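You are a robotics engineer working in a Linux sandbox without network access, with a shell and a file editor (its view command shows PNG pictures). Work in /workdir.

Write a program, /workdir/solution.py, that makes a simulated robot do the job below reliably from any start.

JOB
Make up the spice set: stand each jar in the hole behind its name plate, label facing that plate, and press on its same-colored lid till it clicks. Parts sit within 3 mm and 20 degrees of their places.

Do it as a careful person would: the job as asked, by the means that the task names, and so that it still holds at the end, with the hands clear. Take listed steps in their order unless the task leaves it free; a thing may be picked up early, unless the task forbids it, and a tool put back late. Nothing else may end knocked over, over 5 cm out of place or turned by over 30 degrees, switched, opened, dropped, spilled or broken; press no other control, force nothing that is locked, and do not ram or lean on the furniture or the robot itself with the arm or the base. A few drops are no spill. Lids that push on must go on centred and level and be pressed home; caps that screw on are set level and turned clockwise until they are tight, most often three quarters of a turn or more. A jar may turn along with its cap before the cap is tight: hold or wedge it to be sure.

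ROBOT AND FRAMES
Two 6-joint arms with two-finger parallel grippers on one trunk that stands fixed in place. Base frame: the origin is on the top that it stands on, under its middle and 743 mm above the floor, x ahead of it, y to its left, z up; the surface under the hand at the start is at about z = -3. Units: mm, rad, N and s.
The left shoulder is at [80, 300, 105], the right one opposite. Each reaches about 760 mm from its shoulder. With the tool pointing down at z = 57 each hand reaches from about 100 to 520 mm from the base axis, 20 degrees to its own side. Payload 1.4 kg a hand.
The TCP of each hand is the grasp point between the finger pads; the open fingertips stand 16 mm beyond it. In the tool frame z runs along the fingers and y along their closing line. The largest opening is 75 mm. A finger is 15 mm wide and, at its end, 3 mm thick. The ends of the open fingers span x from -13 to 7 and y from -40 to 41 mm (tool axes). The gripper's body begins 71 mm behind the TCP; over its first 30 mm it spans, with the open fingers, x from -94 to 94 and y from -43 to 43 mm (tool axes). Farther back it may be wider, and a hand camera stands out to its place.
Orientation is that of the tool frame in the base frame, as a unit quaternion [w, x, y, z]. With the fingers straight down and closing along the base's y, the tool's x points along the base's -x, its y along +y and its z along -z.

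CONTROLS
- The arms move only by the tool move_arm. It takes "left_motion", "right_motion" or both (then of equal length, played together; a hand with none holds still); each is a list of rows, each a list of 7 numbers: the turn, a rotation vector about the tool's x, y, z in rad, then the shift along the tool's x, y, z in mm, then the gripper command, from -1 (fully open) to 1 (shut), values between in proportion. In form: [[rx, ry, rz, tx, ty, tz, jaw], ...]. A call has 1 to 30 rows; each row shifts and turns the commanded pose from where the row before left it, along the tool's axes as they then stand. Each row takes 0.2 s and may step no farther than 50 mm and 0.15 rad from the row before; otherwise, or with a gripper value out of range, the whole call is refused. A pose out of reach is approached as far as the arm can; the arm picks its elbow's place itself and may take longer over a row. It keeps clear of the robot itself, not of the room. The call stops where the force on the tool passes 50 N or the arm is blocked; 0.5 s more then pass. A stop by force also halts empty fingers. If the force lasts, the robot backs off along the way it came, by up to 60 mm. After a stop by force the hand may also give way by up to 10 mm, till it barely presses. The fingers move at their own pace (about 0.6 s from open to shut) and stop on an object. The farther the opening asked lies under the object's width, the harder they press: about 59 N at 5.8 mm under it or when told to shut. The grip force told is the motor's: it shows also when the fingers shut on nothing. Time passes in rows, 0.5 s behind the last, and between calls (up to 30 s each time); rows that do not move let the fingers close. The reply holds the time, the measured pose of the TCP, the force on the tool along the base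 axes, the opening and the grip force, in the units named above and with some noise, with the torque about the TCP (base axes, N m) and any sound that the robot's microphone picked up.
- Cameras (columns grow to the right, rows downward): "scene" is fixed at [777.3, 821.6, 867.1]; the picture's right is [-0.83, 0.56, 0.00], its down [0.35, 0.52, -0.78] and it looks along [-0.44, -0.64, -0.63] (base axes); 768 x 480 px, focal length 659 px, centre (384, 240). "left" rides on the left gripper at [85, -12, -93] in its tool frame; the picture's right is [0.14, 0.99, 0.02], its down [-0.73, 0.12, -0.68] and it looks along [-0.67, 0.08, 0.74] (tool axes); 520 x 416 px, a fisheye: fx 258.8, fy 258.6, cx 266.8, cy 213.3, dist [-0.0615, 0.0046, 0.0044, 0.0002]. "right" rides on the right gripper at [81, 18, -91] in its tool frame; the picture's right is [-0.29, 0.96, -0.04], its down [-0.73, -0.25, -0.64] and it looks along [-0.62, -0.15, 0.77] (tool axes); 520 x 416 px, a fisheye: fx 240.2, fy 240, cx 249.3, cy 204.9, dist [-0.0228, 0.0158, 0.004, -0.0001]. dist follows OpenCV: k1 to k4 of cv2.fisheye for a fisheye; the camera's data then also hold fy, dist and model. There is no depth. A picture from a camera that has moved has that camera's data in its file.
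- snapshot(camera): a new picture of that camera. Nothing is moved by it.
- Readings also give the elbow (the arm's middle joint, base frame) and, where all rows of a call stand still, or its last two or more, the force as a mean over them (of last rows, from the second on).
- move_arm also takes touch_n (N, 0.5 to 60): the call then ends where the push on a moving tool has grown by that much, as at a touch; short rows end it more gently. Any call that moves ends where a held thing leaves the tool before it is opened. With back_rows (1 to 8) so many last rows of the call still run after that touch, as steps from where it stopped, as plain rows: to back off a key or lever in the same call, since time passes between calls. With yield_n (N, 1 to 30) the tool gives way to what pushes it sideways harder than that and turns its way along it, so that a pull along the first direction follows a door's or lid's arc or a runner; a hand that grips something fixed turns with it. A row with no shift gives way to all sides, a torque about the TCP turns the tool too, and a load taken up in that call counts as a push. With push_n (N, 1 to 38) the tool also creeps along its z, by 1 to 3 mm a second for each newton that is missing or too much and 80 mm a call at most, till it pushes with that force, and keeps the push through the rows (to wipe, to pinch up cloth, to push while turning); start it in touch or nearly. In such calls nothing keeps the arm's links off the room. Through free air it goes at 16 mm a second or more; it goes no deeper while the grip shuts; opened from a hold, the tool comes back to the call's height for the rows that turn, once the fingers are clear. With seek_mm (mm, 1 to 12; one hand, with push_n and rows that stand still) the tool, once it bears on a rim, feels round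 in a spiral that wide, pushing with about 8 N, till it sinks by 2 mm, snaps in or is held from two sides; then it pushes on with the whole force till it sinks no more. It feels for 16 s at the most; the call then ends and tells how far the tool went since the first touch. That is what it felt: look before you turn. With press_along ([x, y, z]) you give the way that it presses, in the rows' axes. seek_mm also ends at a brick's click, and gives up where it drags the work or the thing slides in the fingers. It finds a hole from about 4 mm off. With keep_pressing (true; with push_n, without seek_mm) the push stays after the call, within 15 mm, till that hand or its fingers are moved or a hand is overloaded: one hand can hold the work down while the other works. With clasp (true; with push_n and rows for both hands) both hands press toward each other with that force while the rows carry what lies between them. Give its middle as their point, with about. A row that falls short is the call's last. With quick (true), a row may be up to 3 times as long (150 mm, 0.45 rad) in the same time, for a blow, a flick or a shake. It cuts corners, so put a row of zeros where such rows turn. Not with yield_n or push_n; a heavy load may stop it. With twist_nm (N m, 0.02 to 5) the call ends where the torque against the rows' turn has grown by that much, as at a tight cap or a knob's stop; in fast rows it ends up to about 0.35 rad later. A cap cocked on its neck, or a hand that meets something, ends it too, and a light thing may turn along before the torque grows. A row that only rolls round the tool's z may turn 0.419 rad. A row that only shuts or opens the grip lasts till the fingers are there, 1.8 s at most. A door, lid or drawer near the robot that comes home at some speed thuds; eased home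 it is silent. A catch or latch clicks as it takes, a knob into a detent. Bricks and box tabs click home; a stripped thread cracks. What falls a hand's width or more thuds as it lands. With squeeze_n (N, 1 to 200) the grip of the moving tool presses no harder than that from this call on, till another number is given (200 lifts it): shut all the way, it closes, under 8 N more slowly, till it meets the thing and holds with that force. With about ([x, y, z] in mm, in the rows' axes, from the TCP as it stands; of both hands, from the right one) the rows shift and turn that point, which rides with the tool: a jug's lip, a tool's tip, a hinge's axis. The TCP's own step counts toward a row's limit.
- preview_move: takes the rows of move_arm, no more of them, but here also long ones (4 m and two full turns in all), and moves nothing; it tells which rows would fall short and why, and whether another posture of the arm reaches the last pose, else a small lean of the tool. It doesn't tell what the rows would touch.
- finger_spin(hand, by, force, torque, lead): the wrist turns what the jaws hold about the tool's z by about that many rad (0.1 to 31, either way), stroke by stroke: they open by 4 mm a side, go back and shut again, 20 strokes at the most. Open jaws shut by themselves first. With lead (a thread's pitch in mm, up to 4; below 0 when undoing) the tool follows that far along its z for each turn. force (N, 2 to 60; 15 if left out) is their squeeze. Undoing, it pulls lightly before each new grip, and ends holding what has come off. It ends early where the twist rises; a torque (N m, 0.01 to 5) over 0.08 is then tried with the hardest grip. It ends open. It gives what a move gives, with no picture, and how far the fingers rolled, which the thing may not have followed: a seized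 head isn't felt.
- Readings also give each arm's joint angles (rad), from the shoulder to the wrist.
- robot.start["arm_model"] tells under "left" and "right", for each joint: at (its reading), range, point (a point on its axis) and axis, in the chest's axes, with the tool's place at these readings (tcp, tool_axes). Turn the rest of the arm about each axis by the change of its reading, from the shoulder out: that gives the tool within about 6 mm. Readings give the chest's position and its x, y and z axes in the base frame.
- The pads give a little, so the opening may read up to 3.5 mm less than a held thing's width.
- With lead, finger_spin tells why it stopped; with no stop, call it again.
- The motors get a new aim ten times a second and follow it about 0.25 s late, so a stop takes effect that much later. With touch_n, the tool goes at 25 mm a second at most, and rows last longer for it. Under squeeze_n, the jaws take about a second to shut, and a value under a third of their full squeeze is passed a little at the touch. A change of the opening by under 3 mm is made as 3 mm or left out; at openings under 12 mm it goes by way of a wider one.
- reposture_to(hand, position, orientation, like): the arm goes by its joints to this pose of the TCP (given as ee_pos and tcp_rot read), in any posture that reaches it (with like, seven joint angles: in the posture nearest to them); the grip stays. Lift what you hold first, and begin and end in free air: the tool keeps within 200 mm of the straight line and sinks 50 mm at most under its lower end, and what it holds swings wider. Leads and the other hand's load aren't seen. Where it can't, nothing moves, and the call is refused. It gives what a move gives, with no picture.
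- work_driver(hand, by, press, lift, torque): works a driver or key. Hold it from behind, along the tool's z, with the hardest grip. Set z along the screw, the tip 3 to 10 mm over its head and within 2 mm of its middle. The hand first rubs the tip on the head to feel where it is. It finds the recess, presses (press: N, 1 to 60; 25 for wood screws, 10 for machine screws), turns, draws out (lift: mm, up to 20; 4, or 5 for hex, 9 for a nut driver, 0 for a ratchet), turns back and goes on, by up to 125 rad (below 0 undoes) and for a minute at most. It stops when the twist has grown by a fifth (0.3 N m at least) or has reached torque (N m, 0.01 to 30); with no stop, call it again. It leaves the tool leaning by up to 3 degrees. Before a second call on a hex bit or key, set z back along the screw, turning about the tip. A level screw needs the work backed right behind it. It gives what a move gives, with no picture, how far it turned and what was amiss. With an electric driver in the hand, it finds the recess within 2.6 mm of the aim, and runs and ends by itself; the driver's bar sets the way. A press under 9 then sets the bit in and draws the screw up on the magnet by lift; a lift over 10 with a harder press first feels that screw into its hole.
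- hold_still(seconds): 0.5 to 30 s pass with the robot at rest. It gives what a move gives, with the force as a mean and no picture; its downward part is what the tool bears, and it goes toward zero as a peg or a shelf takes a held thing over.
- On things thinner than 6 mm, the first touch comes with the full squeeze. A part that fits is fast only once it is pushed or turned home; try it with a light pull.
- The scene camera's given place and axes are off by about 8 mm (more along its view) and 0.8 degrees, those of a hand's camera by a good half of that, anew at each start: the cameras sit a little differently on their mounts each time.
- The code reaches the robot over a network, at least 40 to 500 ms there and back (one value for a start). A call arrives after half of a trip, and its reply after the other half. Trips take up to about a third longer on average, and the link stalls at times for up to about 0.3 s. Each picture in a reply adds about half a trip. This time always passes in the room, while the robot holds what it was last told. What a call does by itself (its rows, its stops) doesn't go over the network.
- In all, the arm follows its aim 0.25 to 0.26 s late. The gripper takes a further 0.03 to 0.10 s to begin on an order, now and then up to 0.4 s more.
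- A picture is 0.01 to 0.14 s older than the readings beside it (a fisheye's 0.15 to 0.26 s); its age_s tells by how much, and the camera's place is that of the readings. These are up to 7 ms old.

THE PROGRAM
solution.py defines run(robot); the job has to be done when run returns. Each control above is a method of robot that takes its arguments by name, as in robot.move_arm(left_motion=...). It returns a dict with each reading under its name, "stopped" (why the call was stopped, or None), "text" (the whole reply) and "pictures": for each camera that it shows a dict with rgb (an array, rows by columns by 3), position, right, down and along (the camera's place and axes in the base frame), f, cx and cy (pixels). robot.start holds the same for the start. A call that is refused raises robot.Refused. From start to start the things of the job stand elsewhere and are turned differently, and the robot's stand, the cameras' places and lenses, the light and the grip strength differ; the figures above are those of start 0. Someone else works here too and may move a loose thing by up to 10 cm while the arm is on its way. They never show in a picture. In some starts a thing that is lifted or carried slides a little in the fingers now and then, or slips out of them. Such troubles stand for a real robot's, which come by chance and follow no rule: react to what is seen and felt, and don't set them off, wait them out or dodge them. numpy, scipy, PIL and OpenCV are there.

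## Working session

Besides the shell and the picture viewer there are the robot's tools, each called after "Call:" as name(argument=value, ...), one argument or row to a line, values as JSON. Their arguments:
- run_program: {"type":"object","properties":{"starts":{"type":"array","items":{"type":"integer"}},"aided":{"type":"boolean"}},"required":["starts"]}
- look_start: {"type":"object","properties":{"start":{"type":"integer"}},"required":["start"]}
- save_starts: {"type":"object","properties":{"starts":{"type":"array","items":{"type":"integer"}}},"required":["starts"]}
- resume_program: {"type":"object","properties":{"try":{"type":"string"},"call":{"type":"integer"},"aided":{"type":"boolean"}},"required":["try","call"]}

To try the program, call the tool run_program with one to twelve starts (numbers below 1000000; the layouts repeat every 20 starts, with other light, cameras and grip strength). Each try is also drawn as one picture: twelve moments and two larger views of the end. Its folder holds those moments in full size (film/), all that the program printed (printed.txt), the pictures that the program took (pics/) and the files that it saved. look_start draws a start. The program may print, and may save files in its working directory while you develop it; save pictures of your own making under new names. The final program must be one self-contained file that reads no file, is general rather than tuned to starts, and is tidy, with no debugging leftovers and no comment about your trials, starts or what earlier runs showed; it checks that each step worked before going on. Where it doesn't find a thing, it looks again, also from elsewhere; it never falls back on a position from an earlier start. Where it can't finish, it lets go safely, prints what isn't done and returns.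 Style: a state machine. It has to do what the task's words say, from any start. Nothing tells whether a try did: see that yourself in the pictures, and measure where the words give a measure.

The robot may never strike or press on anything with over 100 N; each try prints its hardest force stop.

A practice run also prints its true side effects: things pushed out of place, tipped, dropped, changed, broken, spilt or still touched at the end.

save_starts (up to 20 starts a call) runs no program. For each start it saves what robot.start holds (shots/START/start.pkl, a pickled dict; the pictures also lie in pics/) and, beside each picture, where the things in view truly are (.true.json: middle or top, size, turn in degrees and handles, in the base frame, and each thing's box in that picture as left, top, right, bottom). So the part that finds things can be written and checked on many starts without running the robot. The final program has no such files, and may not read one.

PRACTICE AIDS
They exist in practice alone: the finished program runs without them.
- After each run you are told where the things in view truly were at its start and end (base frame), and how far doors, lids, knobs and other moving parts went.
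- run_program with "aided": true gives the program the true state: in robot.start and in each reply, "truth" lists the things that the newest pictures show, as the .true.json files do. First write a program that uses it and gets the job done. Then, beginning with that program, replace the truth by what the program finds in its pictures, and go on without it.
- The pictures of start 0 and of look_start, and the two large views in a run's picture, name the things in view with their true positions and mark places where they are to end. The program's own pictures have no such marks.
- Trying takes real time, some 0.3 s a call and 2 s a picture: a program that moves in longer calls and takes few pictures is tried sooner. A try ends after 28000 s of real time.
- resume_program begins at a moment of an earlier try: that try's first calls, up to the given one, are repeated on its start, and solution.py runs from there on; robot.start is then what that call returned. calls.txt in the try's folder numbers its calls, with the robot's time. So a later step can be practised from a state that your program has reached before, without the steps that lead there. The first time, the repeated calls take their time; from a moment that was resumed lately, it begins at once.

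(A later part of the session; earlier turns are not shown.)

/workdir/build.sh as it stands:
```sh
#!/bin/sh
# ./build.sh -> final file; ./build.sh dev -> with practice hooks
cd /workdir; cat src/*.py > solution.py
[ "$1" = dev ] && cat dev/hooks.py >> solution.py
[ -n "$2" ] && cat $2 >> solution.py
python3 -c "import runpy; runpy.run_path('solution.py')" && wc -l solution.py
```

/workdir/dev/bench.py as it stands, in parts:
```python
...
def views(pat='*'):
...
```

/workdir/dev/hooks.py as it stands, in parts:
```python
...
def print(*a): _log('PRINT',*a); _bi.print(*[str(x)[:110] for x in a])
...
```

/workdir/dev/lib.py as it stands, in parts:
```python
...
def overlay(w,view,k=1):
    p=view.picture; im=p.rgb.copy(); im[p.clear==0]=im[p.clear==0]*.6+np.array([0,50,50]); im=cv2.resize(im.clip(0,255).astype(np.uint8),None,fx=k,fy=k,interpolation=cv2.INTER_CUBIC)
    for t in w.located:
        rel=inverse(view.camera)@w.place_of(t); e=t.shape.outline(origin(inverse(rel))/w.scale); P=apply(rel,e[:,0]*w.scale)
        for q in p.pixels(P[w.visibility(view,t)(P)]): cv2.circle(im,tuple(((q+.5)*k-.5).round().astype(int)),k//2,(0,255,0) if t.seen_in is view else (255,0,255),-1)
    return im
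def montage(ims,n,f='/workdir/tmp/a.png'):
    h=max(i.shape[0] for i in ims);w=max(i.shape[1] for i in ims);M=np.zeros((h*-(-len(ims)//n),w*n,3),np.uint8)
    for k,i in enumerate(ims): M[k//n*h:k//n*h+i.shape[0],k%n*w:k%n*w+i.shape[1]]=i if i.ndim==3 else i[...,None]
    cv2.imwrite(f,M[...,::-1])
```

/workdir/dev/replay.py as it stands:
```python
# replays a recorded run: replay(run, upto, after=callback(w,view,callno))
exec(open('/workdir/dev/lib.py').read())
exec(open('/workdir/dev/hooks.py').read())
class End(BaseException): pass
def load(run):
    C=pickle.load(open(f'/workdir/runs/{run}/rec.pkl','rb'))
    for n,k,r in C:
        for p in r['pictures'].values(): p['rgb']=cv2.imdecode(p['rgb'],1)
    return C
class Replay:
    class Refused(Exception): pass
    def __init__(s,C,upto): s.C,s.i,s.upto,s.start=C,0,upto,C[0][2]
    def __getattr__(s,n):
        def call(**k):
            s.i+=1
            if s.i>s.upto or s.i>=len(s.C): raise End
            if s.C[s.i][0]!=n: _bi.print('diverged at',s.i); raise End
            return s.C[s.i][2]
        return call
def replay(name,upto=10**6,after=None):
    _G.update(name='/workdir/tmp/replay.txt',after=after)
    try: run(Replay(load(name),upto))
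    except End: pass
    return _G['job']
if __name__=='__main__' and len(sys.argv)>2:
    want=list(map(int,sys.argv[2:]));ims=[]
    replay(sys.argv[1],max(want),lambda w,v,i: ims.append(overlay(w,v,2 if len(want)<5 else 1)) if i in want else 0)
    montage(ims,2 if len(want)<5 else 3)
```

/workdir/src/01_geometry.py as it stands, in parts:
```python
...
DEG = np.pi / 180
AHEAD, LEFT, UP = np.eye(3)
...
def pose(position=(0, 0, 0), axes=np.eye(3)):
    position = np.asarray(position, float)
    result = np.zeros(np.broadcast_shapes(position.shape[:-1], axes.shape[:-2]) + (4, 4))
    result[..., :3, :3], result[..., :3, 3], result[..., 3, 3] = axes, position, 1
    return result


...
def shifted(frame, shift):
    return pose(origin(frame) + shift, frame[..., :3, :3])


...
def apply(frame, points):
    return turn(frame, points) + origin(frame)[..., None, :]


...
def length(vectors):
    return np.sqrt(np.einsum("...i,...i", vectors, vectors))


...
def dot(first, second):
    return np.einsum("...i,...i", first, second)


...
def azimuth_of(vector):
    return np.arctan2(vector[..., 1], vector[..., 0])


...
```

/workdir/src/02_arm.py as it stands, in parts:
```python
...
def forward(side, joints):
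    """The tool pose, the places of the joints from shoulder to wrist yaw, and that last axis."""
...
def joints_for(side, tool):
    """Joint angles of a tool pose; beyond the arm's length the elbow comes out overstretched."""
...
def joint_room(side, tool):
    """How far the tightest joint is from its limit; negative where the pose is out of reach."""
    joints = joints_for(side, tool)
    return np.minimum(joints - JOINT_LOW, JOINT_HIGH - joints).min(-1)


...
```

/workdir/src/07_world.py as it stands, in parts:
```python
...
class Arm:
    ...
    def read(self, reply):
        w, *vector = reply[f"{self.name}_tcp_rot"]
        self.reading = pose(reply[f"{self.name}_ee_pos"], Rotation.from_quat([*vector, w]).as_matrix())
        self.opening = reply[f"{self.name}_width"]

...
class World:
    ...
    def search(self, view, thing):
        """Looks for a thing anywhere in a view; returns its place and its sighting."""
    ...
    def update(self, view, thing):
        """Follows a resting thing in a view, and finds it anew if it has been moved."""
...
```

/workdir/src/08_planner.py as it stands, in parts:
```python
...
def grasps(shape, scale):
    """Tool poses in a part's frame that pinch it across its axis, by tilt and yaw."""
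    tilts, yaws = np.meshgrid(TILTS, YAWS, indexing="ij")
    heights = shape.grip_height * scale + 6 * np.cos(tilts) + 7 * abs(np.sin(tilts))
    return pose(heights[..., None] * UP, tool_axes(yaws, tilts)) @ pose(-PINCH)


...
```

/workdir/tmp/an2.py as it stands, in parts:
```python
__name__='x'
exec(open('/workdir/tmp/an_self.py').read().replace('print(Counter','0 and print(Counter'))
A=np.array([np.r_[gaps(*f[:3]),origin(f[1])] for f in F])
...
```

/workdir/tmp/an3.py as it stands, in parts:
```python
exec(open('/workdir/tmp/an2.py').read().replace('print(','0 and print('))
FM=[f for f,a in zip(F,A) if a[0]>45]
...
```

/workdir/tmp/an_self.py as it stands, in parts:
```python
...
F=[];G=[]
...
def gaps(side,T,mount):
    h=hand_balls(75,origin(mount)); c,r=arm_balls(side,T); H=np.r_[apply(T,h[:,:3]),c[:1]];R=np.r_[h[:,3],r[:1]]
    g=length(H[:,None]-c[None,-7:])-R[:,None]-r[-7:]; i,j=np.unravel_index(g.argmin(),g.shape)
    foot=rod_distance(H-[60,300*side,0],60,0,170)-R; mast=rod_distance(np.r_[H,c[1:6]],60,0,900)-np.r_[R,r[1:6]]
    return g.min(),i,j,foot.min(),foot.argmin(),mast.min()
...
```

```bash
cd /workdir && ./build.sh dev && cat > dev/sum.py <<'EOF'
import re,glob,sys,numpy as np
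from collections import Counter
for f in sorted(glob.glob(f'/workdir/runs/{sys.argv[1]}*/out.txt'),key=lambda f:int(re.search(r'start(\d+)',f)[1])):
    s=open(f).read(); L=s.split('\n'); c=Counter(); n=[]
    for l in L:
        m=re.match(r'  LOOK #(\d+)',l)
        if m and int(m[1])>30: c.update(x[0] for x in re.findall(r'((MISSED|LOST|MOVED|OFF|FOUND) [a-z]+( jar| lid)?|HELD \w+ \w+ UNSEEN)',l))
        m=re.search(r'HELD (\w+ \w+) seen d\[(.*?)\]\[(.*?)\]( err\[(.*?)\] lean (\d+)/(\d+))?',l)
        if m:
            d,r,e=[np.array((m[k] or '0').split(),float) for k in (2,3,5)]
            if abs(d).max()>3 or abs(r).max()>4 or abs(e).max()>3 or int(m[7] or 0)>3: n.append(l.strip().split(';')[0][5:])
        if l.startswith('PRINT') and 'made up' not in l and 'Not done' not in l: c[l[6:70]]+=1
    print('==',re.search(r'start(\d+)',f)[1],*(f'{k} {s.count(v)}' for k,v in dict(plans='PLAN',stage='STAGE',read='STATE read',search='STATE search',align='STATE align',carry='STATE carry').items()),L[-2].replace('holes [0, 1, 2, 3, 5, 4] ','')[10:],dict(c) or '')
    for x in n[:6]: print('    ',x)
EOF
```

```text
1957 solution.py
```

Call:
run_program(
  starts=[9,11,12,13,14,15,16,17,18,19,21],
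  aided=true,
)

```text
start 9: the program ran to its end; ended at 558 s after 289 calls; force stops 0; side effects: none; picture: runs/014_start9/film.png
truly, at the start (base frame, mm): wooden spice rack middle [176.0, -41.0, 6.0], turned -89.0 degrees; basil jar middle [329.0, 183.0, 21.0], turned 65.0 degrees; chili jar middle [154.0, 213.0, 21.0], turned -52.0 degrees; curry jar middle [417.0, 231.0, 21.0], turned -2.0 degrees; sage jar middle [369.0, 5.0, 21.0], turned -114.0 degrees; clove jar middle [477.0, 102.0, 21.0], turned -60.0 degrees; mace jar middle [240.0, 141.0, 21.0], turned -66.0 degrees; green jar lid middle [194.0, -274.0, 5.0], turned 118.0 degrees; red jar lid middle [539.0, -294.0, 5.0], turned 108.0 degrees; yellow jar lid middle [481.0, -90.0, 5.0], turned 46.0 degrees; blue jar lid middle [344.0, -290.0, 5.0], turned 112.0 degrees; black jar lid middle [432.0, -216.0, 5.0], turned 110.0 degrees; pink jar lid middle [534.0, -183.0, 5.0], turned 112.0 degrees; white bulb middle [280.0, 520.0, 19.0], turned 87.0 degrees; yellow peg light middle [233.0, 485.0, 14.0], turned 87.0 degrees; yellow peg light middle [235.0, 523.0, 14.0], turned 87.0 degrees
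truly, at the end (base frame, mm): wooden spice rack middle [214.0, -124.0, 6.0], turned -87.0 degrees; basil jar middle [265.0, -46.0, 35.0], turned -87.0 degrees; chili jar middle [269.0, -123.0, 35.0], turned -87.0 degrees; curry jar middle [271.0, -198.0, 35.0], turned -89.0 degrees; sage jar middle [178.0, -51.0, 35.0], turned -87.0 degrees; clove jar middle [181.0, -126.0, 35.0], turned -88.0 degrees; mace jar middle [185.0, -202.0, 35.0], turned -88.0 degrees; green jar lid middle [265.0, -46.0, 74.0], turned -35.0 degrees; red jar lid middle [269.0, -123.0, 74.0], turned 72.0 degrees; yellow jar lid middle [271.0, -198.0, 74.0], turned -40.0 degrees; blue jar lid middle [178.0, -51.0, 74.0], turned 138.0 degrees; black jar lid middle [181.0, -126.0, 74.0], turned 82.0 degrees; pink jar lid middle [185.0, -202.0, 74.0], turned 90.0 degrees; yellow peg light middle [233.0, 485.0, 14.0], turned 87.0 degrees; red peg light middle [194.0, 488.0, 14.0], turned 87.0 degrees; white bulb middle [280.0, 520.0, 19.0], turned 87.0 degrees
The spice set is made up.

start 11: the program ran to its end; ended at 525 s after 269 calls; force stops 0; side effects: none; picture: runs/014_start11/film.png
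truly, at the start (base frame, mm): wooden spice rack middle [386.0, -27.0, 13.0], turned -108.0 degrees; basil jar middle [460.0, 225.0, 28.0], turned 3.0 degrees; chili jar middle [280.0, 371.0, 28.0], turned -123.0 degrees; curry jar middle [416.0, 321.0, 28.0], turned -78.0 degrees; sage jar middle [267.0, 200.0, 28.0], turned -102.0 degrees; clove jar middle [415.0, 157.0, 28.0], turned -70.0 degrees; mace jar middle [340.0, 188.0, 28.0], turned -91.0 degrees; green jar lid middle [170.0, -240.0, 12.0], turned 56.0 degrees; red jar lid middle [427.0, -249.0, 12.0], turned -52.0 degrees; yellow jar lid middle [334.0, -183.0, 12.0], turned 149.0 degrees; blue jar lid middle [157.0, -306.0, 12.0], turned 96.0 degrees; black jar lid middle [146.0, -6.0, 12.0], turned 57.0 degrees; pink jar lid middle [357.0, -256.0, 12.0], turned 89.0 degrees; red peg light middle [458.0, 464.0, 22.0], turned 131.0 degrees; red peg light middle [432.0, 495.0, 22.0], turned 131.0 degrees; red peg light middle [491.0, 492.0, 22.0], turned 131.0 degrees
truly, at the end (base frame, mm): wooden spice rack middle [386.0, -27.0, 13.0], turned -108.0 degrees; basil jar middle [466.0, 31.0, 43.0], turned -108.0 degrees; chili jar middle [441.0, -45.0, 43.0], turned -109.0 degrees; curry jar middle [418.0, -122.0, 43.0], turned -108.0 degrees; sage jar middle [377.0, 60.0, 43.0], turned -109.0 degrees; clove jar middle [352.0, -16.0, 43.0], turned -109.0 degrees; mace jar middle [329.0, -93.0, 43.0], turned -108.0 degrees; green jar lid middle [466.0, 31.0, 85.0], turned 115.0 degrees; red jar lid middle [441.0, -45.0, 85.0], turned -38.0 degrees; yellow jar lid middle [418.0, -122.0, 85.0], turned 129.0 degrees; blue jar lid middle [157.0, -306.0, 12.0], turned 96.0 degrees; black jar lid middle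 [352.0, -16.0, 85.0], turned 18.0 degrees; pink jar lid middle [329.0, -93.0, 85.0], turned 72.0 degrees; tall mug middle [165.0, 506.0, 51.0], turned -118.0 degrees; yellow peg light middle [405.0, 526.0, 22.0], turned 131.0 degrees; drilled wooden block middle [458.0, 572.0, 5.0], turned -49.0 degrees
approach: the arm fell short
Not done: the blue lid has not clicked onto its jar.

start 12: the program ran to its end; ended at 597 s after 281 calls; force stops 0; side effects: none; picture: runs/014_start12/film.png
truly, at the start (base frame, mm): wooden spice rack middle [406.0, -49.0, 7.0], turned 15.0 degrees; basil jar middle [508.0, 158.0, 22.0], turned -75.0 degrees; chili jar middle [312.0, 292.0, 22.0], turned -126.0 degrees; curry jar middle [405.0, 222.0, 22.0], turned -31.0 degrees; sage jar middle [179.0, 40.0, 22.0], turned -2.0 degrees; clove jar middle [343.0, 134.0, 22.0], turned -52.0 degrees; mace jar middle [244.0, 180.0, 22.0], turned -68.0 degrees; green jar lid middle [189.0, -293.0, 6.0], turned -53.0 degrees; red jar lid middle [333.0, -307.0, 6.0], turned 47.0 degrees; yellow jar lid middle [425.0, -201.0, 6.0], turned -140.0 degrees; blue jar lid middle [319.0, -373.0, 6.0], turned 100.0 degrees; black jar lid middle [168.0, -127.0, 6.0], turned 119.0 degrees; pink jar lid middle [419.0, -293.0, 6.0], turned 107.0 degrees; red peg light middle [365.0, 413.0, 17.0], turned 114.0 degrees; red peg light middle [325.0, 395.0, 17.0], turned 114.0 degrees; yellow peg light middle [404.0, 431.0, 17.0], turned 114.0 degrees
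truly, at the end (base frame, mm): wooden spice rack middle [406.0, -49.0, 7.0], turned 15.0 degrees; basil jar middle [315.0, -14.0, 37.0], turned 15.0 degrees; chili jar middle [391.0, 7.0, 37.0], turned 6.0 degrees; curry jar middle [469.0, 27.0, 37.0], turned 16.0 degrees; sage jar middle [340.0, -101.0, 37.0], turned 16.0 degrees; clove jar middle [415.0, -83.0, 37.0], turned 14.0 degrees; mace jar middle [492.0, -61.0, 37.0], turned 15.0 degrees; green jar lid middle [315.0, -14.0, 77.0], turned -74.0 degrees; red jar lid middle [391.0, 7.0, 77.0], turned -173.0 degrees; yellow jar lid middle [469.0, 27.0, 77.0], turned -93.0 degrees; blue jar lid middle [340.0, -101.0, 77.0], turned 116.0 degrees; black jar lid middle [415.0, -83.0, 77.0], turned -176.0 degrees; pink jar lid middle [492.0, -61.0, 77.0], turned -168.0 degrees; red peg light middle [325.0, 395.0, 17.0], turned 114.0 degrees; red peg light middle [308.0, 433.0, 17.0], turned 114.0 degrees; red peg light middle [365.0, 413.0, 17.0], turned 114.0 degrees
The spice set is made up.

start 13: the program ran to its end; ended at 529 s after 281 calls; force stops 0; side effects: none; picture: runs/014_start13/film.png
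truly, at the start (base frame, mm): wooden spice rack middle [360.0, -9.0, 6.0], turned 178.0 degrees; basil jar middle [442.0, 201.0, 21.0], turned -24.0 degrees; chili jar middle [231.0, 314.0, 21.0], turned -90.0 degrees; curry jar middle [404.0, 302.0, 21.0], turned -138.0 degrees; sage jar middle [239.0, 151.0, 21.0], turned -102.0 degrees; clove jar middle [307.0, 152.0, 21.0], turned -51.0 degrees; mace jar middle [344.0, 279.0, 21.0], turned -66.0 degrees; green jar lid middle [201.0, -184.0, 5.0], turned 76.0 degrees; red jar lid middle [517.0, -313.0, 5.0], turned 66.0 degrees; yellow jar lid middle [476.0, -185.0, 5.0], turned 58.0 degrees; blue jar lid middle [284.0, -364.0, 5.0], turned -152.0 degrees; black jar lid middle [292.0, -223.0, 5.0], turned 94.0 degrees; pink jar lid middle [262.0, -299.0, 5.0], turned 72.0 degrees; yellow peg light middle [414.0, 460.0, 18.0], turned 74.0 degrees; red peg light middle [371.0, 473.0, 18.0], turned 74.0 degrees; polka dot tree ornament middle [593.0, 346.0, 68.0], turned 136.0 degrees
truly, at the end (base frame, mm): wooden spice rack middle [360.0, -10.0, 6.0], turned 178.0 degrees; basil jar middle [434.0, -66.0, 35.0], turned 176.0 degrees; chili jar middle [358.0, -65.0, 35.0], turned 177.0 degrees; curry jar middle [284.0, -62.0, 35.0], turned 179.0 degrees; sage jar middle [436.0, 22.0, 35.0], turned 179.0 degrees; clove jar middle [360.0, 23.0, 35.0], turned -180.0 degrees; mace jar middle [286.0, 25.0, 35.0], turned 178.0 degrees; green jar lid middle [434.0, -66.0, 74.0], turned -72.0 degrees; red jar lid middle [358.0, -65.0, 74.0], turned 32.0 degrees; yellow jar lid middle [284.0, -62.0, 74.0], turned 17.0 degrees; blue jar lid middle [436.0, 22.0, 74.0], turned -132.0 degrees; black jar lid middle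 [360.0, 23.0, 74.0], turned -6.0 degrees; pink jar lid middle [286.0, 25.0, 74.0], turned 16.0 degrees; red peg light middle [328.0, 485.0, 18.0], turned 74.0 degrees; red peg light middle [371.0, 473.0, 18.0], turned 74.0 degrees; yellow peg light middle [414.0, 460.0, 18.0], turned 74.0 degrees
The spice set is made up.

start 14: the program ran to its end; ended at 712 s after 351 calls; force stops 0; side effects: none; picture: runs/014_start14/film.png
truly, at the start (base frame, mm): wooden spice rack middle [387.0, -47.0, 16.0], turned 8.0 degrees; basil jar middle [471.0, 162.0, 32.0], turned -58.0 degrees; chili jar middle [409.0, 210.0, 32.0], turned -113.0 degrees; curry jar middle [367.0, 313.0, 32.0], turned -127.0 degrees; sage jar middle [197.0, 133.0, 32.0], turned -136.0 degrees; clove jar middle [372.0, 117.0, 32.0], turned -44.0 degrees; mace jar middle [329.0, 220.0, 32.0], turned -111.0 degrees; green jar lid middle [132.0, -205.0, 15.0], turned 82.0 degrees; red jar lid middle [226.0, -300.0, 15.0], turned 108.0 degrees; yellow jar lid middle [385.0, -224.0, 15.0], turned -105.0 degrees; blue jar lid middle [224.0, -399.0, 15.0], turned -42.0 degrees; black jar lid middle [191.0, -104.0, 15.0], turned 75.0 degrees; pink jar lid middle [477.0, -239.0, 15.0], turned 122.0 degrees; white bulb middle [347.0, 511.0, 32.0], turned 43.0 degrees; yellow peg light middle [282.0, 520.0, 27.0], turned 43.0 degrees; yellow peg light middle [313.0, 548.0, 27.0], turned 43.0 degrees
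truly, at the end (base frame, mm): wooden spice rack middle [387.0, -47.0, 16.0], turned 8.0 degrees; basil jar middle [300.0, -2.0, 46.0], turned 8.0 degrees; chili jar middle [379.0, 9.0, 46.0], turned 7.0 degrees; curry jar middle [456.0, 21.0, 46.0], turned 8.0 degrees; sage jar middle [315.0, -92.0, 46.0], turned 8.0 degrees; clove jar middle [392.0, -82.0, 46.0], turned 7.0 degrees; mace jar middle [471.0, -70.0, 46.0], turned 7.0 degrees; green jar lid middle [300.0, -2.0, 87.0], turned -112.0 degrees; red jar lid middle [379.0, 9.0, 87.0], turned 39.0 degrees; yellow jar lid middle [456.0, 21.0, 87.0], turned -180.0 degrees; blue jar lid middle [315.0, -92.0, 87.0], turned -59.0 degrees; black jar lid middle [392.0, -82.0, 87.0], turned 126.0 degrees; pink jar lid middle [471.0, -70.0, 87.0], turned 63.0 degrees; yellow peg light middle [282.0, 520.0, 27.0], turned 43.0 degrees; white bulb middle [347.0, 511.0, 32.0], turned 43.0 degrees; red peg light middle [252.0, 552.0, 27.0], turned 43.0 degrees
The spice set is made up.

start 15: the program ran to its end; ended at 505 s after 273 calls; force stops 0; side effects: none; picture: runs/014_start15/film.png
truly, at the start (base frame, mm): wooden spice rack middle [350.0, -69.0, 13.0], turned 179.0 degrees; basil jar middle [512.0, 203.0, 29.0], turned -124.0 degrees; chili jar middle [234.0, 314.0, 29.0], turned -108.0 degrees; curry jar middle [534.0, 279.0, 29.0], turned -49.0 degrees; sage jar middle [343.0, 150.0, 29.0], turned -100.0 degrees; clove jar middle [418.0, 141.0, 29.0], turned -94.0 degrees; mace jar middle [256.0, 168.0, 29.0], turned -76.0 degrees; green jar lid middle [240.0, -284.0, 12.0], turned 86.0 degrees; red jar lid middle [485.0, -288.0, 12.0], turned -10.0 degrees; yellow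 jar lid middle [376.0, -239.0, 12.0], turned 96.0 degrees; blue jar lid middle [311.0, -369.0, 12.0], turned 163.0 degrees; black jar lid middle [198.0, -190.0, 12.0], turned 79.0 degrees; pink jar lid middle [276.0, -220.0, 12.0], turned 82.0 degrees; white bulb middle [398.0, 442.0, 25.0], turned 33.0 degrees; yellow peg light middle [342.0, 459.0, 20.0], turned 33.0 degrees; yellow peg light middle [373.0, 480.0, 20.0], turned 33.0 degrees
truly, at the end (base frame, mm): wooden spice rack middle [350.0, -69.0, 13.0], turned 179.0 degrees; basil jar middle [431.0, -130.0, 44.0], turned 180.0 degrees; chili jar middle [348.0, -129.0, 44.0], turned 178.0 degrees; curry jar middle [267.0, -127.0, 44.0], turned 178.0 degrees; sage jar middle [431.0, -36.0, 44.0], turned 179.0 degrees; clove jar middle [351.0, -35.0, 44.0], turned -178.0 degrees; mace jar middle [270.0, -33.0, 44.0], turned 179.0 degrees; green jar lid middle [431.0, -130.0, 86.0], turned -11.0 degrees; red jar lid middle [348.0, -129.0, 86.0], turned -84.0 degrees; yellow jar lid middle [267.0, -127.0, 86.0], turned 43.0 degrees; blue jar lid middle [431.0, -36.0, 86.0], turned 121.0 degrees; black jar lid middle [351.0, -35.0, 86.0], turned -18.0 degrees; pink jar lid middle [270.0, -33.0, 86.0], turned -3.0 degrees; yellow peg light middle [342.0, 459.0, 20.0], turned 33.0 degrees; white bulb middle [398.0, 442.0, 25.0], turned 33.0 degrees; red peg light middle [321.0, 492.0, 20.0], turned 33.0 degrees
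The spice set is made up.

start 16: the program ran to its end; ended at 651 s after 292 calls; force stops 0; side effects: none; picture: runs/014_start16/film.png
truly, at the start (base frame, mm): wooden spice rack middle [468.0, 4.0, 14.0], turned -87.0 degrees; basil jar middle [487.0, 188.0, 29.0], turned -72.0 degrees; chili jar middle [362.0, 419.0, 29.0], turned 37.0 degrees; curry jar middle [388.0, 304.0, 29.0], turned -118.0 degrees; sage jar middle [304.0, 122.0, 29.0], turned -106.0 degrees; clove jar middle [367.0, 189.0, 29.0], turned -47.0 degrees; mace jar middle [239.0, 254.0, 29.0], turned -40.0 degrees; green jar lid middle [214.0, -123.0, 12.0], turned 100.0 degrees; red jar lid middle [466.0, -274.0, 12.0], turned 122.0 degrees; yellow jar lid middle [276.0, -51.0, 12.0], turned 69.0 degrees; blue jar lid middle [378.0, -339.0, 12.0], turned -134.0 degrees; black jar lid middle [227.0, -188.0, 12.0], turned 100.0 degrees; pink jar lid middle [333.0, -214.0, 12.0], turned 141.0 degrees; kraft paper roll middle [216.0, 477.0, 122.0], turned 127.0 degrees; tall plastic beaker middle [655.0, -247.0, 57.0], turned -170.0 degrees; polka dot tree ornament middle [547.0, 514.0, 75.0], turned 56.0 degrees
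truly, at the end (base frame, mm): wooden spice rack middle [468.0, 4.0, 14.0], turned -87.0 degrees; basil jar middle [521.0, 84.0, 43.0], turned -87.0 degrees; chili jar middle [424.0, 369.0, 20.0], turned 59.0 degrees; curry jar middle [527.0, -72.0, 43.0], turned -86.0 degrees; sage jar middle [430.0, 80.0, 43.0], turned -87.0 degrees; clove jar middle [433.0, 1.0, 43.0], turned -87.0 degrees; mace jar middle [439.0, -77.0, 43.0], turned -87.0 degrees; green jar lid middle [521.0, 84.0, 84.0], turned 96.0 degrees; red jar lid middle [466.0, -274.0, 12.0], turned 122.0 degrees; yellow jar lid middle [527.0, -72.0, 84.0], turned 101.0 degrees; blue jar lid middle [430.0, 80.0, 84.0], turned -114.0 degrees; black jar lid middle [433.0, 1.0, 84.0], turned 101.0 degrees; pink jar lid middle [439.0, -77.0, 84.0], turned 94.0 degrees; kraft paper roll middle [216.0, 477.0, 122.0], turned 127.0 degrees; white bulb middle [331.0, 578.0, 27.0], turned 33.0 degrees; drilled wooden block middle [330.0, 650.0, 6.0], turned -147.0 degrees
carry: stopped in row 5 (left hand): the held thing left the tool; the commanded pose is now the measured one
The red jar slipped out of the fingers.
Not done: the red jar does not stand in its hole with its label toward the plate.
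Not done: the red lid has no

start 17: the program ran to its end; ended at 554 s after 263 calls; force stops 0; side effects: none; picture: runs/014_start17/film.png
truly, at the start (base frame, mm): wooden spice rack middle [277.0, -124.0, 6.0], turned 94.0 degrees; basil jar middle [469.0, 90.0, 21.0], turned -82.0 degrees; chili jar middle [294.0, 266.0, 21.0], turned -143.0 degrees; curry jar middle [495.0, 199.0, 21.0], turned -102.0 degrees; sage jar middle [220.0, 83.0, 21.0], turned -83.0 degrees; clove jar middle [359.0, 90.0, 21.0], turned -106.0 degrees; mace jar middle [201.0, 155.0, 21.0], turned 125.0 degrees; green jar lid middle [159.0, -350.0, 5.0], turned 171.0 degrees; red jar lid middle [408.0, -420.0, 5.0], turned -97.0 degrees; yellow jar lid middle [484.0, -162.0, 5.0], turned 75.0 degrees; blue jar lid middle [238.0, -434.0, 5.0], turned -92.0 degrees; black jar lid middle [234.0, -315.0, 5.0], turned 134.0 degrees; pink jar lid middle [497.0, -266.0, 5.0], turned -95.0 degrees; white bulb middle [334.0, 442.0, 20.0], turned 56.0 degrees; yellow peg light middle [277.0, 436.0, 15.0], turned 56.0 degrees; yellow peg light middle [298.0, 467.0, 15.0], turned 56.0 degrees
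truly, at the end (base frame, mm): wooden spice rack middle [277.0, -124.0, 6.0], turned 94.0 degrees; basil jar middle [229.0, -202.0, 35.0], turned 99.0 degrees; chili jar middle [224.0, -127.0, 35.0], turned 95.0 degrees; curry jar middle [218.0, -55.0, 35.0], turned 94.0 degrees; sage jar middle [315.0, -196.0, 35.0], turned 93.0 degrees; clove jar middle [309.0, -122.0, 35.0], turned 94.0 degrees; mace jar middle [304.0, -50.0, 35.0], turned 93.0 degrees; green jar lid middle [229.0, -202.0, 72.0], turned 148.0 degrees; red jar lid middle [224.0, -127.0, 72.0], turned 141.0 degrees; yellow jar lid middle [218.0, -55.0, 72.0], turned -90.0 degrees; blue jar lid middle [315.0, -196.0, 72.0], turned 85.0 degrees; black jar lid middle [309.0, -122.0, 72.0], turned -11.0 degrees; pink jar lid middle [304.0, -50.0, 72.0], turned -127.0 degrees; yellow peg light middle [277.0, 436.0, 15.0], turned 56.0 degrees; white bulb middle [334.0, 442.0, 20.0], turned 56.0 degrees; red peg light middle [245.0, 458.0, 15.0], turned 56.0 degrees
The spice set is made up.

start 18: the program ran to its end; ended at 508 s after 263 calls; force stops 0; side effects: none; picture: runs/014_start18/film.png
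truly, at the start (base frame, mm): wooden spice rack middle [346.0, -91.0, 16.0], turned 179.0 degrees; basil jar middle [501.0, 109.0, 31.0], turned -96.0 degrees; chili jar middle [145.0, 168.0, 31.0], turned -52.0 degrees; curry jar middle [397.0, 178.0, 31.0], turned -68.0 degrees; sage jar middle [314.0, 56.0, 31.0], turned -98.0 degrees; clove jar middle [423.0, 43.0, 31.0], turned -83.0 degrees; mace jar middle [209.0, 74.0, 31.0], turned -140.0 degrees; green jar lid middle [215.0, -341.0, 15.0], turned 67.0 degrees; red jar lid middle [515.0, -425.0, 15.0], turned 84.0 degrees; yellow jar lid middle [477.0, -241.0, 15.0], turned 91.0 degrees; blue jar lid middle [444.0, -401.0, 15.0], turned 118.0 degrees; black jar lid middle [371.0, -260.0, 15.0], turned 100.0 degrees; pink jar lid middle [326.0, -343.0, 15.0], turned 86.0 degrees; yellow peg light middle [349.0, 478.0, 25.0], turned 85.0 degrees; red peg light middle [307.0, 481.0, 25.0], turned 85.0 degrees; white bulb middle [400.0, 513.0, 30.0], turned 85.0 degrees
truly, at the end (base frame, mm): wooden spice rack middle [346.0, -91.0, 16.0], turned 179.0 degrees; basil jar middle [422.0, -146.0, 45.0], turned 177.0 degrees; chili jar middle [346.0, -146.0, 45.0], turned 178.0 degrees; curry jar middle [268.0, -145.0, 45.0], turned 179.0 degrees; sage jar middle [422.0, -58.0, 45.0], turned 178.0 degrees; clove jar middle [346.0, -57.0, 45.0], turned 174.0 degrees; mace jar middle [270.0, -56.0, 45.0], turned 179.0 degrees; green jar lid middle [422.0, -146.0, 84.0], turned 162.0 degrees; red jar lid middle [346.0, -146.0, 84.0], turned 94.0 degrees; yellow jar lid middle [268.0, -145.0, 84.0], turned -23.0 degrees; blue jar lid middle [422.0, -58.0, 84.0], turned 45.0 degrees; black jar lid middle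 [346.0, -57.0, 84.0], turned 2.0 degrees; pink jar lid middle [270.0, -56.0, 84.0], turned 45.0 degrees; red peg light middle [266.0, 485.0, 25.0], turned 85.0 degrees; red peg light middle [307.0, 481.0, 25.0], turned 85.0 degrees; yellow peg light middle [349.0, 478.0, 25.0], turned 85.0 degrees
The spice set is made up.

start 19: the program ran to its end; ended at 614 s after 317 calls; force stops 0; side effects: none; picture: runs/014_start19/film.png
truly, at the start (base frame, mm): wooden spice rack middle [471.0, -99.0, 10.0], turned 11.0 degrees; basil jar middle [394.0, 200.0, 24.0], turned -120.0 degrees; chili jar middle [157.0, 172.0, 24.0], turned 135.0 degrees; curry jar middle [488.0, 207.0, 24.0], turned -101.0 degrees; sage jar middle [305.0, 21.0, 24.0], turned -93.0 degrees; clove jar middle [283.0, 117.0, 24.0], turned -52.0 degrees; mace jar middle [278.0, 254.0, 24.0], turned -98.0 degrees; green jar lid middle [231.0, -295.0, 9.0], turned 124.0 degrees; red jar lid middle [513.0, -360.0, 9.0], turned 141.0 degrees; yellow jar lid middle [261.0, -114.0, 9.0], turned 99.0 degrees; blue jar lid middle [436.0, -413.0, 9.0], turned 144.0 degrees; black jar lid middle [138.0, -132.0, 9.0], turned 107.0 degrees; pink jar lid middle [362.0, -298.0, 9.0], turned 112.0 degrees; white bulb middle [291.0, 510.0, 28.0], turned 87.0 degrees; yellow peg light middle [238.0, 470.0, 22.0], turned 87.0 degrees; yellow peg light middle [240.0, 513.0, 22.0], turned 87.0 degrees
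truly, at the end (base frame, mm): wooden spice rack middle [471.0, -99.0, 10.0], turned 11.0 degrees; basil jar middle [390.0, -63.0, 38.0], turned 11.0 degrees; chili jar middle [462.0, -48.0, 38.0], turned 5.0 degrees; curry jar middle [531.0, -34.0, 38.0], turned 10.0 degrees; sage jar middle [408.0, -143.0, 38.0], turned 12.0 degrees; clove jar middle [478.0, -130.0, 38.0], turned 8.0 degrees; mace jar middle [548.0, -114.0, 38.0], turned 13.0 degrees; green jar lid middle [390.0, -63.0, 75.0], turned 43.0 degrees; red jar lid middle [462.0, -48.0, 75.0], turned 97.0 degrees; yellow jar lid middle [531.0, -34.0, 75.0], turned 0.0 degrees; blue jar lid middle [408.0, -143.0, 75.0], turned -112.0 degrees; black jar lid middle [478.0, -130.0, 75.0], turned -33.0 degrees; pink jar lid middle [548.0, -114.0, 75.0], turned -138.0 degrees; yellow peg light middle [238.0, 470.0, 22.0], turned 87.0 degrees; red peg light middle [193.0, 473.0, 22.0], turned 87.0 degrees; white bulb middle [291.0, 510.0, 28.0], turned 87.0 degrees
The spice set is made up.

start 21: the program ran to its end; ended at 528 s after 286 calls; force stops 0; side effects: none; picture: runs/014_start21/film.png
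truly, at the start (base frame, mm): wooden spice rack middle [349.0, 12.0, 14.0], turned -98.0 degrees; basil jar middle [504.0, 173.0, 29.0], turned -98.0 degrees; chili jar middle [260.0, 321.0, 29.0], turned -101.0 degrees; curry jar middle [573.0, 349.0, 29.0], turned -78.0 degrees; sage jar middle [300.0, 216.0, 29.0], turned -115.0 degrees; clove jar middle [537.0, 66.0, 29.0], turned -98.0 degrees; mace jar middle [442.0, 220.0, 29.0], turned -103.0 degrees; green jar lid middle [191.0, -106.0, 13.0], turned 86.0 degrees; red jar lid middle [460.0, -173.0, 13.0], turned 30.0 degrees; yellow jar lid middle [368.0, -159.0, 13.0], turned 83.0 degrees; blue jar lid middle [153.0, -268.0, 13.0], turned 104.0 degrees; black jar lid middle [210.0, 6.0, 13.0], turned 95.0 degrees; pink jar lid middle [388.0, -232.0, 13.0], turned 96.0 degrees; white bulb middle [379.0, 569.0, 27.0], turned 29.0 degrees; tall mug middle [670.0, 167.0, 53.0], turned 94.0 degrees; yellow peg light middle [324.0, 590.0, 22.0], turned 29.0 degrees
truly, at the end (base frame, mm): wooden spice rack middle [349.0, 12.0, 14.0], turned -98.0 degrees; basil jar middle [416.0, 79.0, 43.0], turned -98.0 degrees; chili jar middle [405.0, 5.0, 43.0], turned -99.0 degrees; curry jar middle [394.0, -71.0, 43.0], turned -101.0 degrees; sage jar middle [328.0, 92.0, 43.0], turned -99.0 degrees; clove jar middle [317.0, 16.0, 43.0], turned -99.0 degrees; mace jar middle [307.0, -58.0, 43.0], turned -98.0 degrees; green jar lid middle [416.0, 79.0, 82.0], turned 84.0 degrees; red jar lid middle [405.0, 5.0, 82.0], turned 32.0 degrees; yellow jar lid middle [394.0, -71.0, 82.0], turned 60.0 degrees; blue jar lid middle [328.0, 92.0, 82.0], turned 120.0 degrees; black jar lid middle [317.0, 16.0, 82.0], turned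 95.0 degrees; pink jar lid middle [307.0, -58.0, 82.0], turned 101.0 degrees; white bulb middle [379.0, 569.0, 27.0], turned 29.0 degrees; yellow peg light middle [324.0, 590.0, 22.0], turned 29.0 degrees; yellow peg light middle [357.0, 608.0, 22.0], turned 29.0 degrees
The spice set is made up.
```

```bash
cd /workdir && grep -B5 -A6 -m1 "fell short" runs/014_start11/out.txt | cut -c1-230; echo; grep -B8 -A8 -m1 "PRINT carry" runs/014_start16/out.txt | cut -c1-170; grep -E "(MISSED|LOST) (yellow|pink) jar" runs/014_start1[46]/out.txt | cut -c15-110 | head -5
```

```text
STATE choose #149 t283 
  PLAN green lid right from [171 -239 -0] tilt 24 az 120 to [466 31 74] az 39 final cost 11.3 cpu 1.3
STATE approach #149 t283 
    #150 l 28 rows t292 [259.2 317.3 156.6] F [1 -0 1] w 64.2 
    #151 r 24 rows t297 [174.3 -243.9 96.7] F [-1 2 0] w 74.9  right hand out of reach, approached as far as the arm can: row 21 (row 21: the arm would meet the robot's body; short by 14.0 mm and 0.052 rad)
PRINT approach: the arm fell short
STATE recover #151 t297 
    #152 r 2 rows t298 [174.5 -243.7 97.2] F [0 0 0] w 74.9 
    #153 r 5 rows t300 [173.7 -247.5 124.3] F [1 -0 -1] w 74.9 
STATE choose #153 t300 
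  PLAN green lid left from [171 -239 -0] tilt 40 az -110 to [466 31 74] az -51 final cost 11.4 cpu 1.2
STATE approach #153 t300 

STATE grip #49 t125 
    #50 l 6 rows t127 [362.9 411.8 43.2] F [0 0 1] w 62.9 
    #51 l 3 rows t128 [361.6 412.6 40.3] F [1 0 1] w 62.9 
    #52 l 3 rows t130 [361.6 412.2 40.4] F [0 0 0] w 62.9 
    #53 l 2 rows t131 [360.5 411.8 40.3] F [0 0 1] w 43.9 
    #54 l 6 rows t133 [360.2 411.4 66.8] F [1 0 -0] w 43.9 
STATE carry #54 t133 
    #55 l 30 rows t136 [381.4 395.6 154.2] F [1 -0 -1] w 0.0 stopped in row 5 (left hand): the held thing left the tool; the commanded pose is now the measured one
PRINT carry: stopped in row 5 (left hand): the held thing left the tool; the commanded pose is now the measured one
STATE recover #55 t136 
    #56 l 2 rows t137 [381.4 395.5 154.2] F [0 1 -0] w 0.0 
PRINT The red jar slipped out of the fingers.
    #57 l 2 rows t138 [381.5 395.3 154.2] F [-1 0 -0] w 18.0 
    #58 l 3 rows t140 [381.5 395.3 154.2] F [-0 0 -0] w 18.0 
STATE choose #58 t140 
STATE search #58 t140 red jar
    #59 l 19 rows t145 [378.8 341.3 110.3] F [0 -0 0] w 18.0 
14/out.txt:  LOOK #49 right n=8 MISSED pink jar err[72.5 -56.9 0.2] lean 0/0
14/out.txt:  LOOK #50 right n=8 MISSED pink jar err[72.5 -56.9 0.2] lean 0/0
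16/out.txt:  LOOK #62 scene n=11 MISSED yellow jar err[-0.7 -0.7 0.1] lean 1/0
16/out.txt:  LOOK #65 scene n=11 MISSED yellow jar err[-0.6 -0.7 0.1] lean 1/0
16/out.txt:  LOOK #68 scene n=11 LOST yellow jar 
```

```bash
cd /workdir && for s in 16 14 11 12; do echo 014_start$s; done | xargs -P2 -n1 python3 dev/mkdata.py | grep 014_; cat > dev/show.py <<'EOF'
# python3 dev/show.py run:call ... : overlays from the saved data
__name__='x'
exec(open('/workdir/dev/bench.py').read())
ims=[]
for a in sys.argv[1:]:
    r,c=a.split(':'); ims+=[overlay(w,v)[-416:,-620:][:,:520] for d,w,v in views(r) if d['call']==int(c)]
montage(ims,3 if len(ims)>4 else 2)
EOF
grep -E "LOOK #(6[0-9]) " runs/014_start16/out.txt | cut -c1-30; python3 dev/show.py 014_start16:61 014_start16:62 014_start14:49 014_start16:64
```

```text
014_start14 67
014_start16 73
014_start12 53
014_start11 52
  LOOK #61 left n=5 
  LOOK #62 scene n=11 MISSED y
  LOOK #64 left n=1 
  LOOK #65 scene n=11 MISSED y
  LOOK #67 left n=2 
  LOOK #68 scene n=11 LOST yel
```

View /workdir/tmp/a.png

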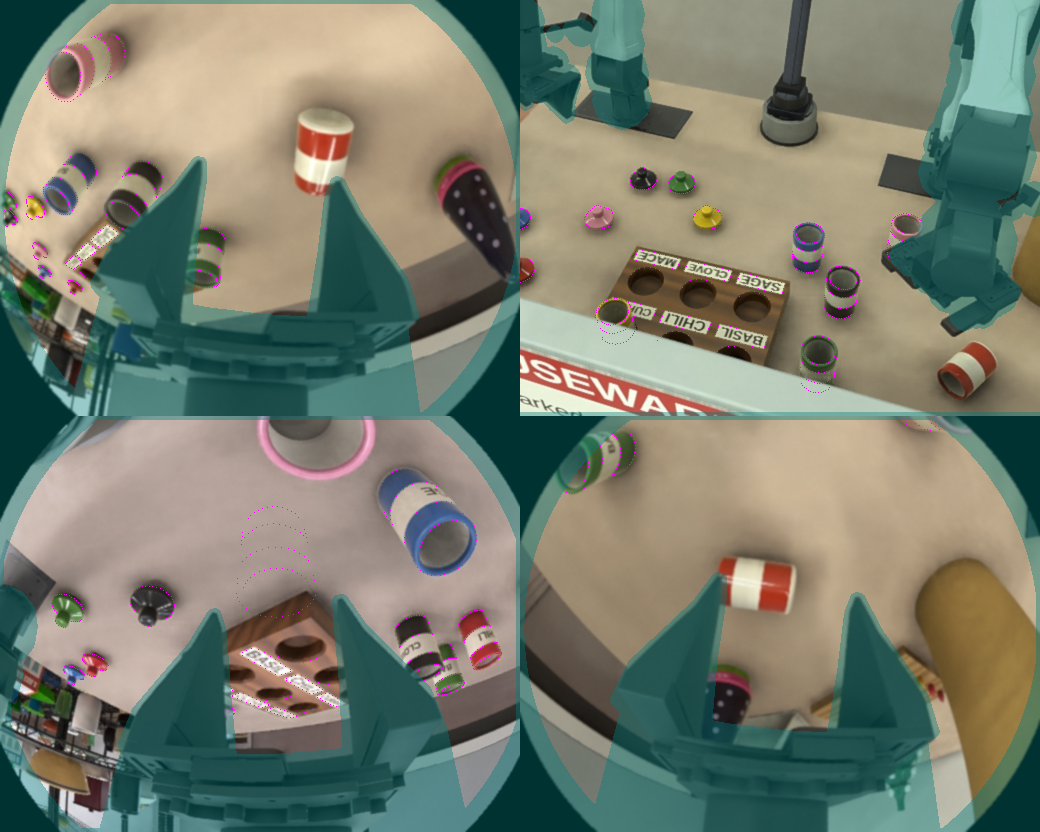

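```bash
cd /workdir && cat > tmp/an4.py <<'EOF'
__name__='x'
exec(open('/workdir/tmp/an_self.py').read().replace('print(','0 and print('))
from scipy.optimize import least_squares
A=np.array([np.r_[gaps(*f[:3])] for f in F]); FF=[f for f,a in zip(F,A) if a[5]>30 and a[0]<60]
C=pickle.load(open('/workdir/runs/014_start11/rec.pkl','rb'))[151][2]; w_,*v_=C['right_tcp_rot']; FF.append((-1,pose(C['right_ee_pos'],Rotation.from_quat([*v_,w_]).as_matrix()),F[-1][2]))
print('green lid case',np.round(gaps(*FF[-1][:3])))
def prep(L):
    T=np.array([f[1] for f in L]); S=np.array([f[0] for f in L]); P=np.array([forward(f[0],joints_for(f[0],f[1]))[1] for f in L]); return T,S,P
def seg(p,a,b):
    t=np.clip(dot(p-a,b-a)/dot(b-a,b-a),0,1); return length(p-a-t[...,None]*(b-a))
def model(p,D,full=False):
    T,S,P=D; H=p[4:].reshape(-1,7); u=np.linspace(0,1,7)[:,None]
    B=np.concatenate([np.c_[h[:3]+u*(h[3:6]-h[:3]),np.full(7,h[6])] for h in H]); B=np.r_[B,B[7:]*[1,-1,1,1]]
    loc=B[None,:,:3]*np.c_[S*0+1,S,S*0+1][:,None]; X=apply(T,loc)
    sh,el=P[:,None,0],P[:,None,1]; root=np.c_[S*0+60,300*S,S*0][:,None]
    g=np.stack([seg(X,sh,el)-36,seg(X,root,root+p[0]*UP)-p[1],length(X-sh-p[3]*UP)-p[2]],-1)-B[:,3,None]
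    return g if full else g.min((1,2))
DF,DG=prep(FF),prep(G)
p0=np.array([60,48,50,0, 92,-15,-100,25,-7,-106,20, -80,20,-80,-10,20,-80,22, -44,0,-100,-44,0,-170,36, 0,40,12,0,48,-55,10, -5,40,12,-75,48,-55,12, -44,0,-166,-90,0,-166,36],float)
best=None
for k in range(4):
    s=least_squares(lambda p:np.r_[model(p,DF),np.minimum(model(p,DG),0),(p-p0)*.06],p0+np.random.default_rng(k).normal(0,4*(k>0),len(p0)),loss='soft_l1',f_scale=2,max_nfev=60)
    if best is None or s.cost<best.cost: best=s
s=best; print(s.x[:4].round(),'\n',s.x[4:].reshape(-1,7).round()); r=model(s.x,DF); print(np.percentile(r,[0,3,10,50,90,97,100]),r[-1],np.percentile(model(s.x,DG),[0,2,10]))
g=model(s.x,DF,True); print(Counter((int(i//3//7),int(i%3)) for i in g.reshape(len(g),-1).argmin(1)))
for xy in((157,-306),(153,-268),(171,-239),(132,-205),(159,-350)):
    T=(pose([*xy,0])@grasps(Lid,1.0)).reshape(-1,4,4); T=T[joint_room(-1,T)>.06]
    new=np.min([model(s.x,prep([(-1,shifted(t,u*UP)) for t in T])) for u in (0,38,95)],0); old=np.array([min(gaps(-1,shifted(t,u*UP),F[-1][2])[0] for u in(0,38,95)) for t in T]); k=np.argsort(-new)[:4]
    print(xy,len(T),[(round(new[i]),round(old[i]),round(azimuth_of(-T[i,:3,0])/DEG),round(np.arctan2(-T[i,2,0],-T[i,2,2])/DEG)) for i in k])
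EOF
time python3 tmp/an4.py
```

```text
green lid case [ -4.  57.   5.  -7.  67. 179.]
[61. 49. 38. -4.] 
 [[  74.  -20. -149.   15.   24. -148.   42.]
 [ -79.   19.  -80.  -11.   21.  -80.   22.]
 [ -46.   -1. -100.  -45.    3. -168.   31.]
 [   5.   40.    6.    2.   62.  -64.   15.]
 [ -16.   26.  -19.  -66.   48.  -69.   33.]
 [ -44.   -2. -167.  -90.   -2. -166.   36.]]
[-23.05  -6.31  -2.63   0.01   3.96  12.06  21.59] 1.1818871737091072 [-3.17 -1.18  4.04]
Counter({(0, 0): 57, (3, 2): 49, (8, 2): 45, (9, 2): 11, (4, 2): 10, (3, 0): 8, (8, 0): 3, (9, 0): 2, (4, 0): 2, (0, 2): 2})
(157, -306) 104 [(7, 4, -40, -10), (0, 4, -30, -10), (0, -2, -50, -10), (-1, 3, -40, 0)]
(153, -268) 105 [(7, 4, -20, -10), (3, 7, -10, -10), (1, 2, -20, 0), (-1, -2, -30, -10)]
(171, -239) 136 [(29, 30, -10, -10), (24, 25, -20, -10), (21, 22, 0, -10), (20, 26, -10, 0)]
(132, -205) 130 [(22, 21, 10, -10), (20, 22, 20, -10), (16, 17, 10, 0), (14, 16, 0, -10)]
(159, -350) 124 [(15, 13, -70, -10), (14, 18, -60, -10), (9, 9, -70, 0), (6, 8, -80, -10)]
real	0m21.776s
user	0m21.707s
sys	0m0.056s
```

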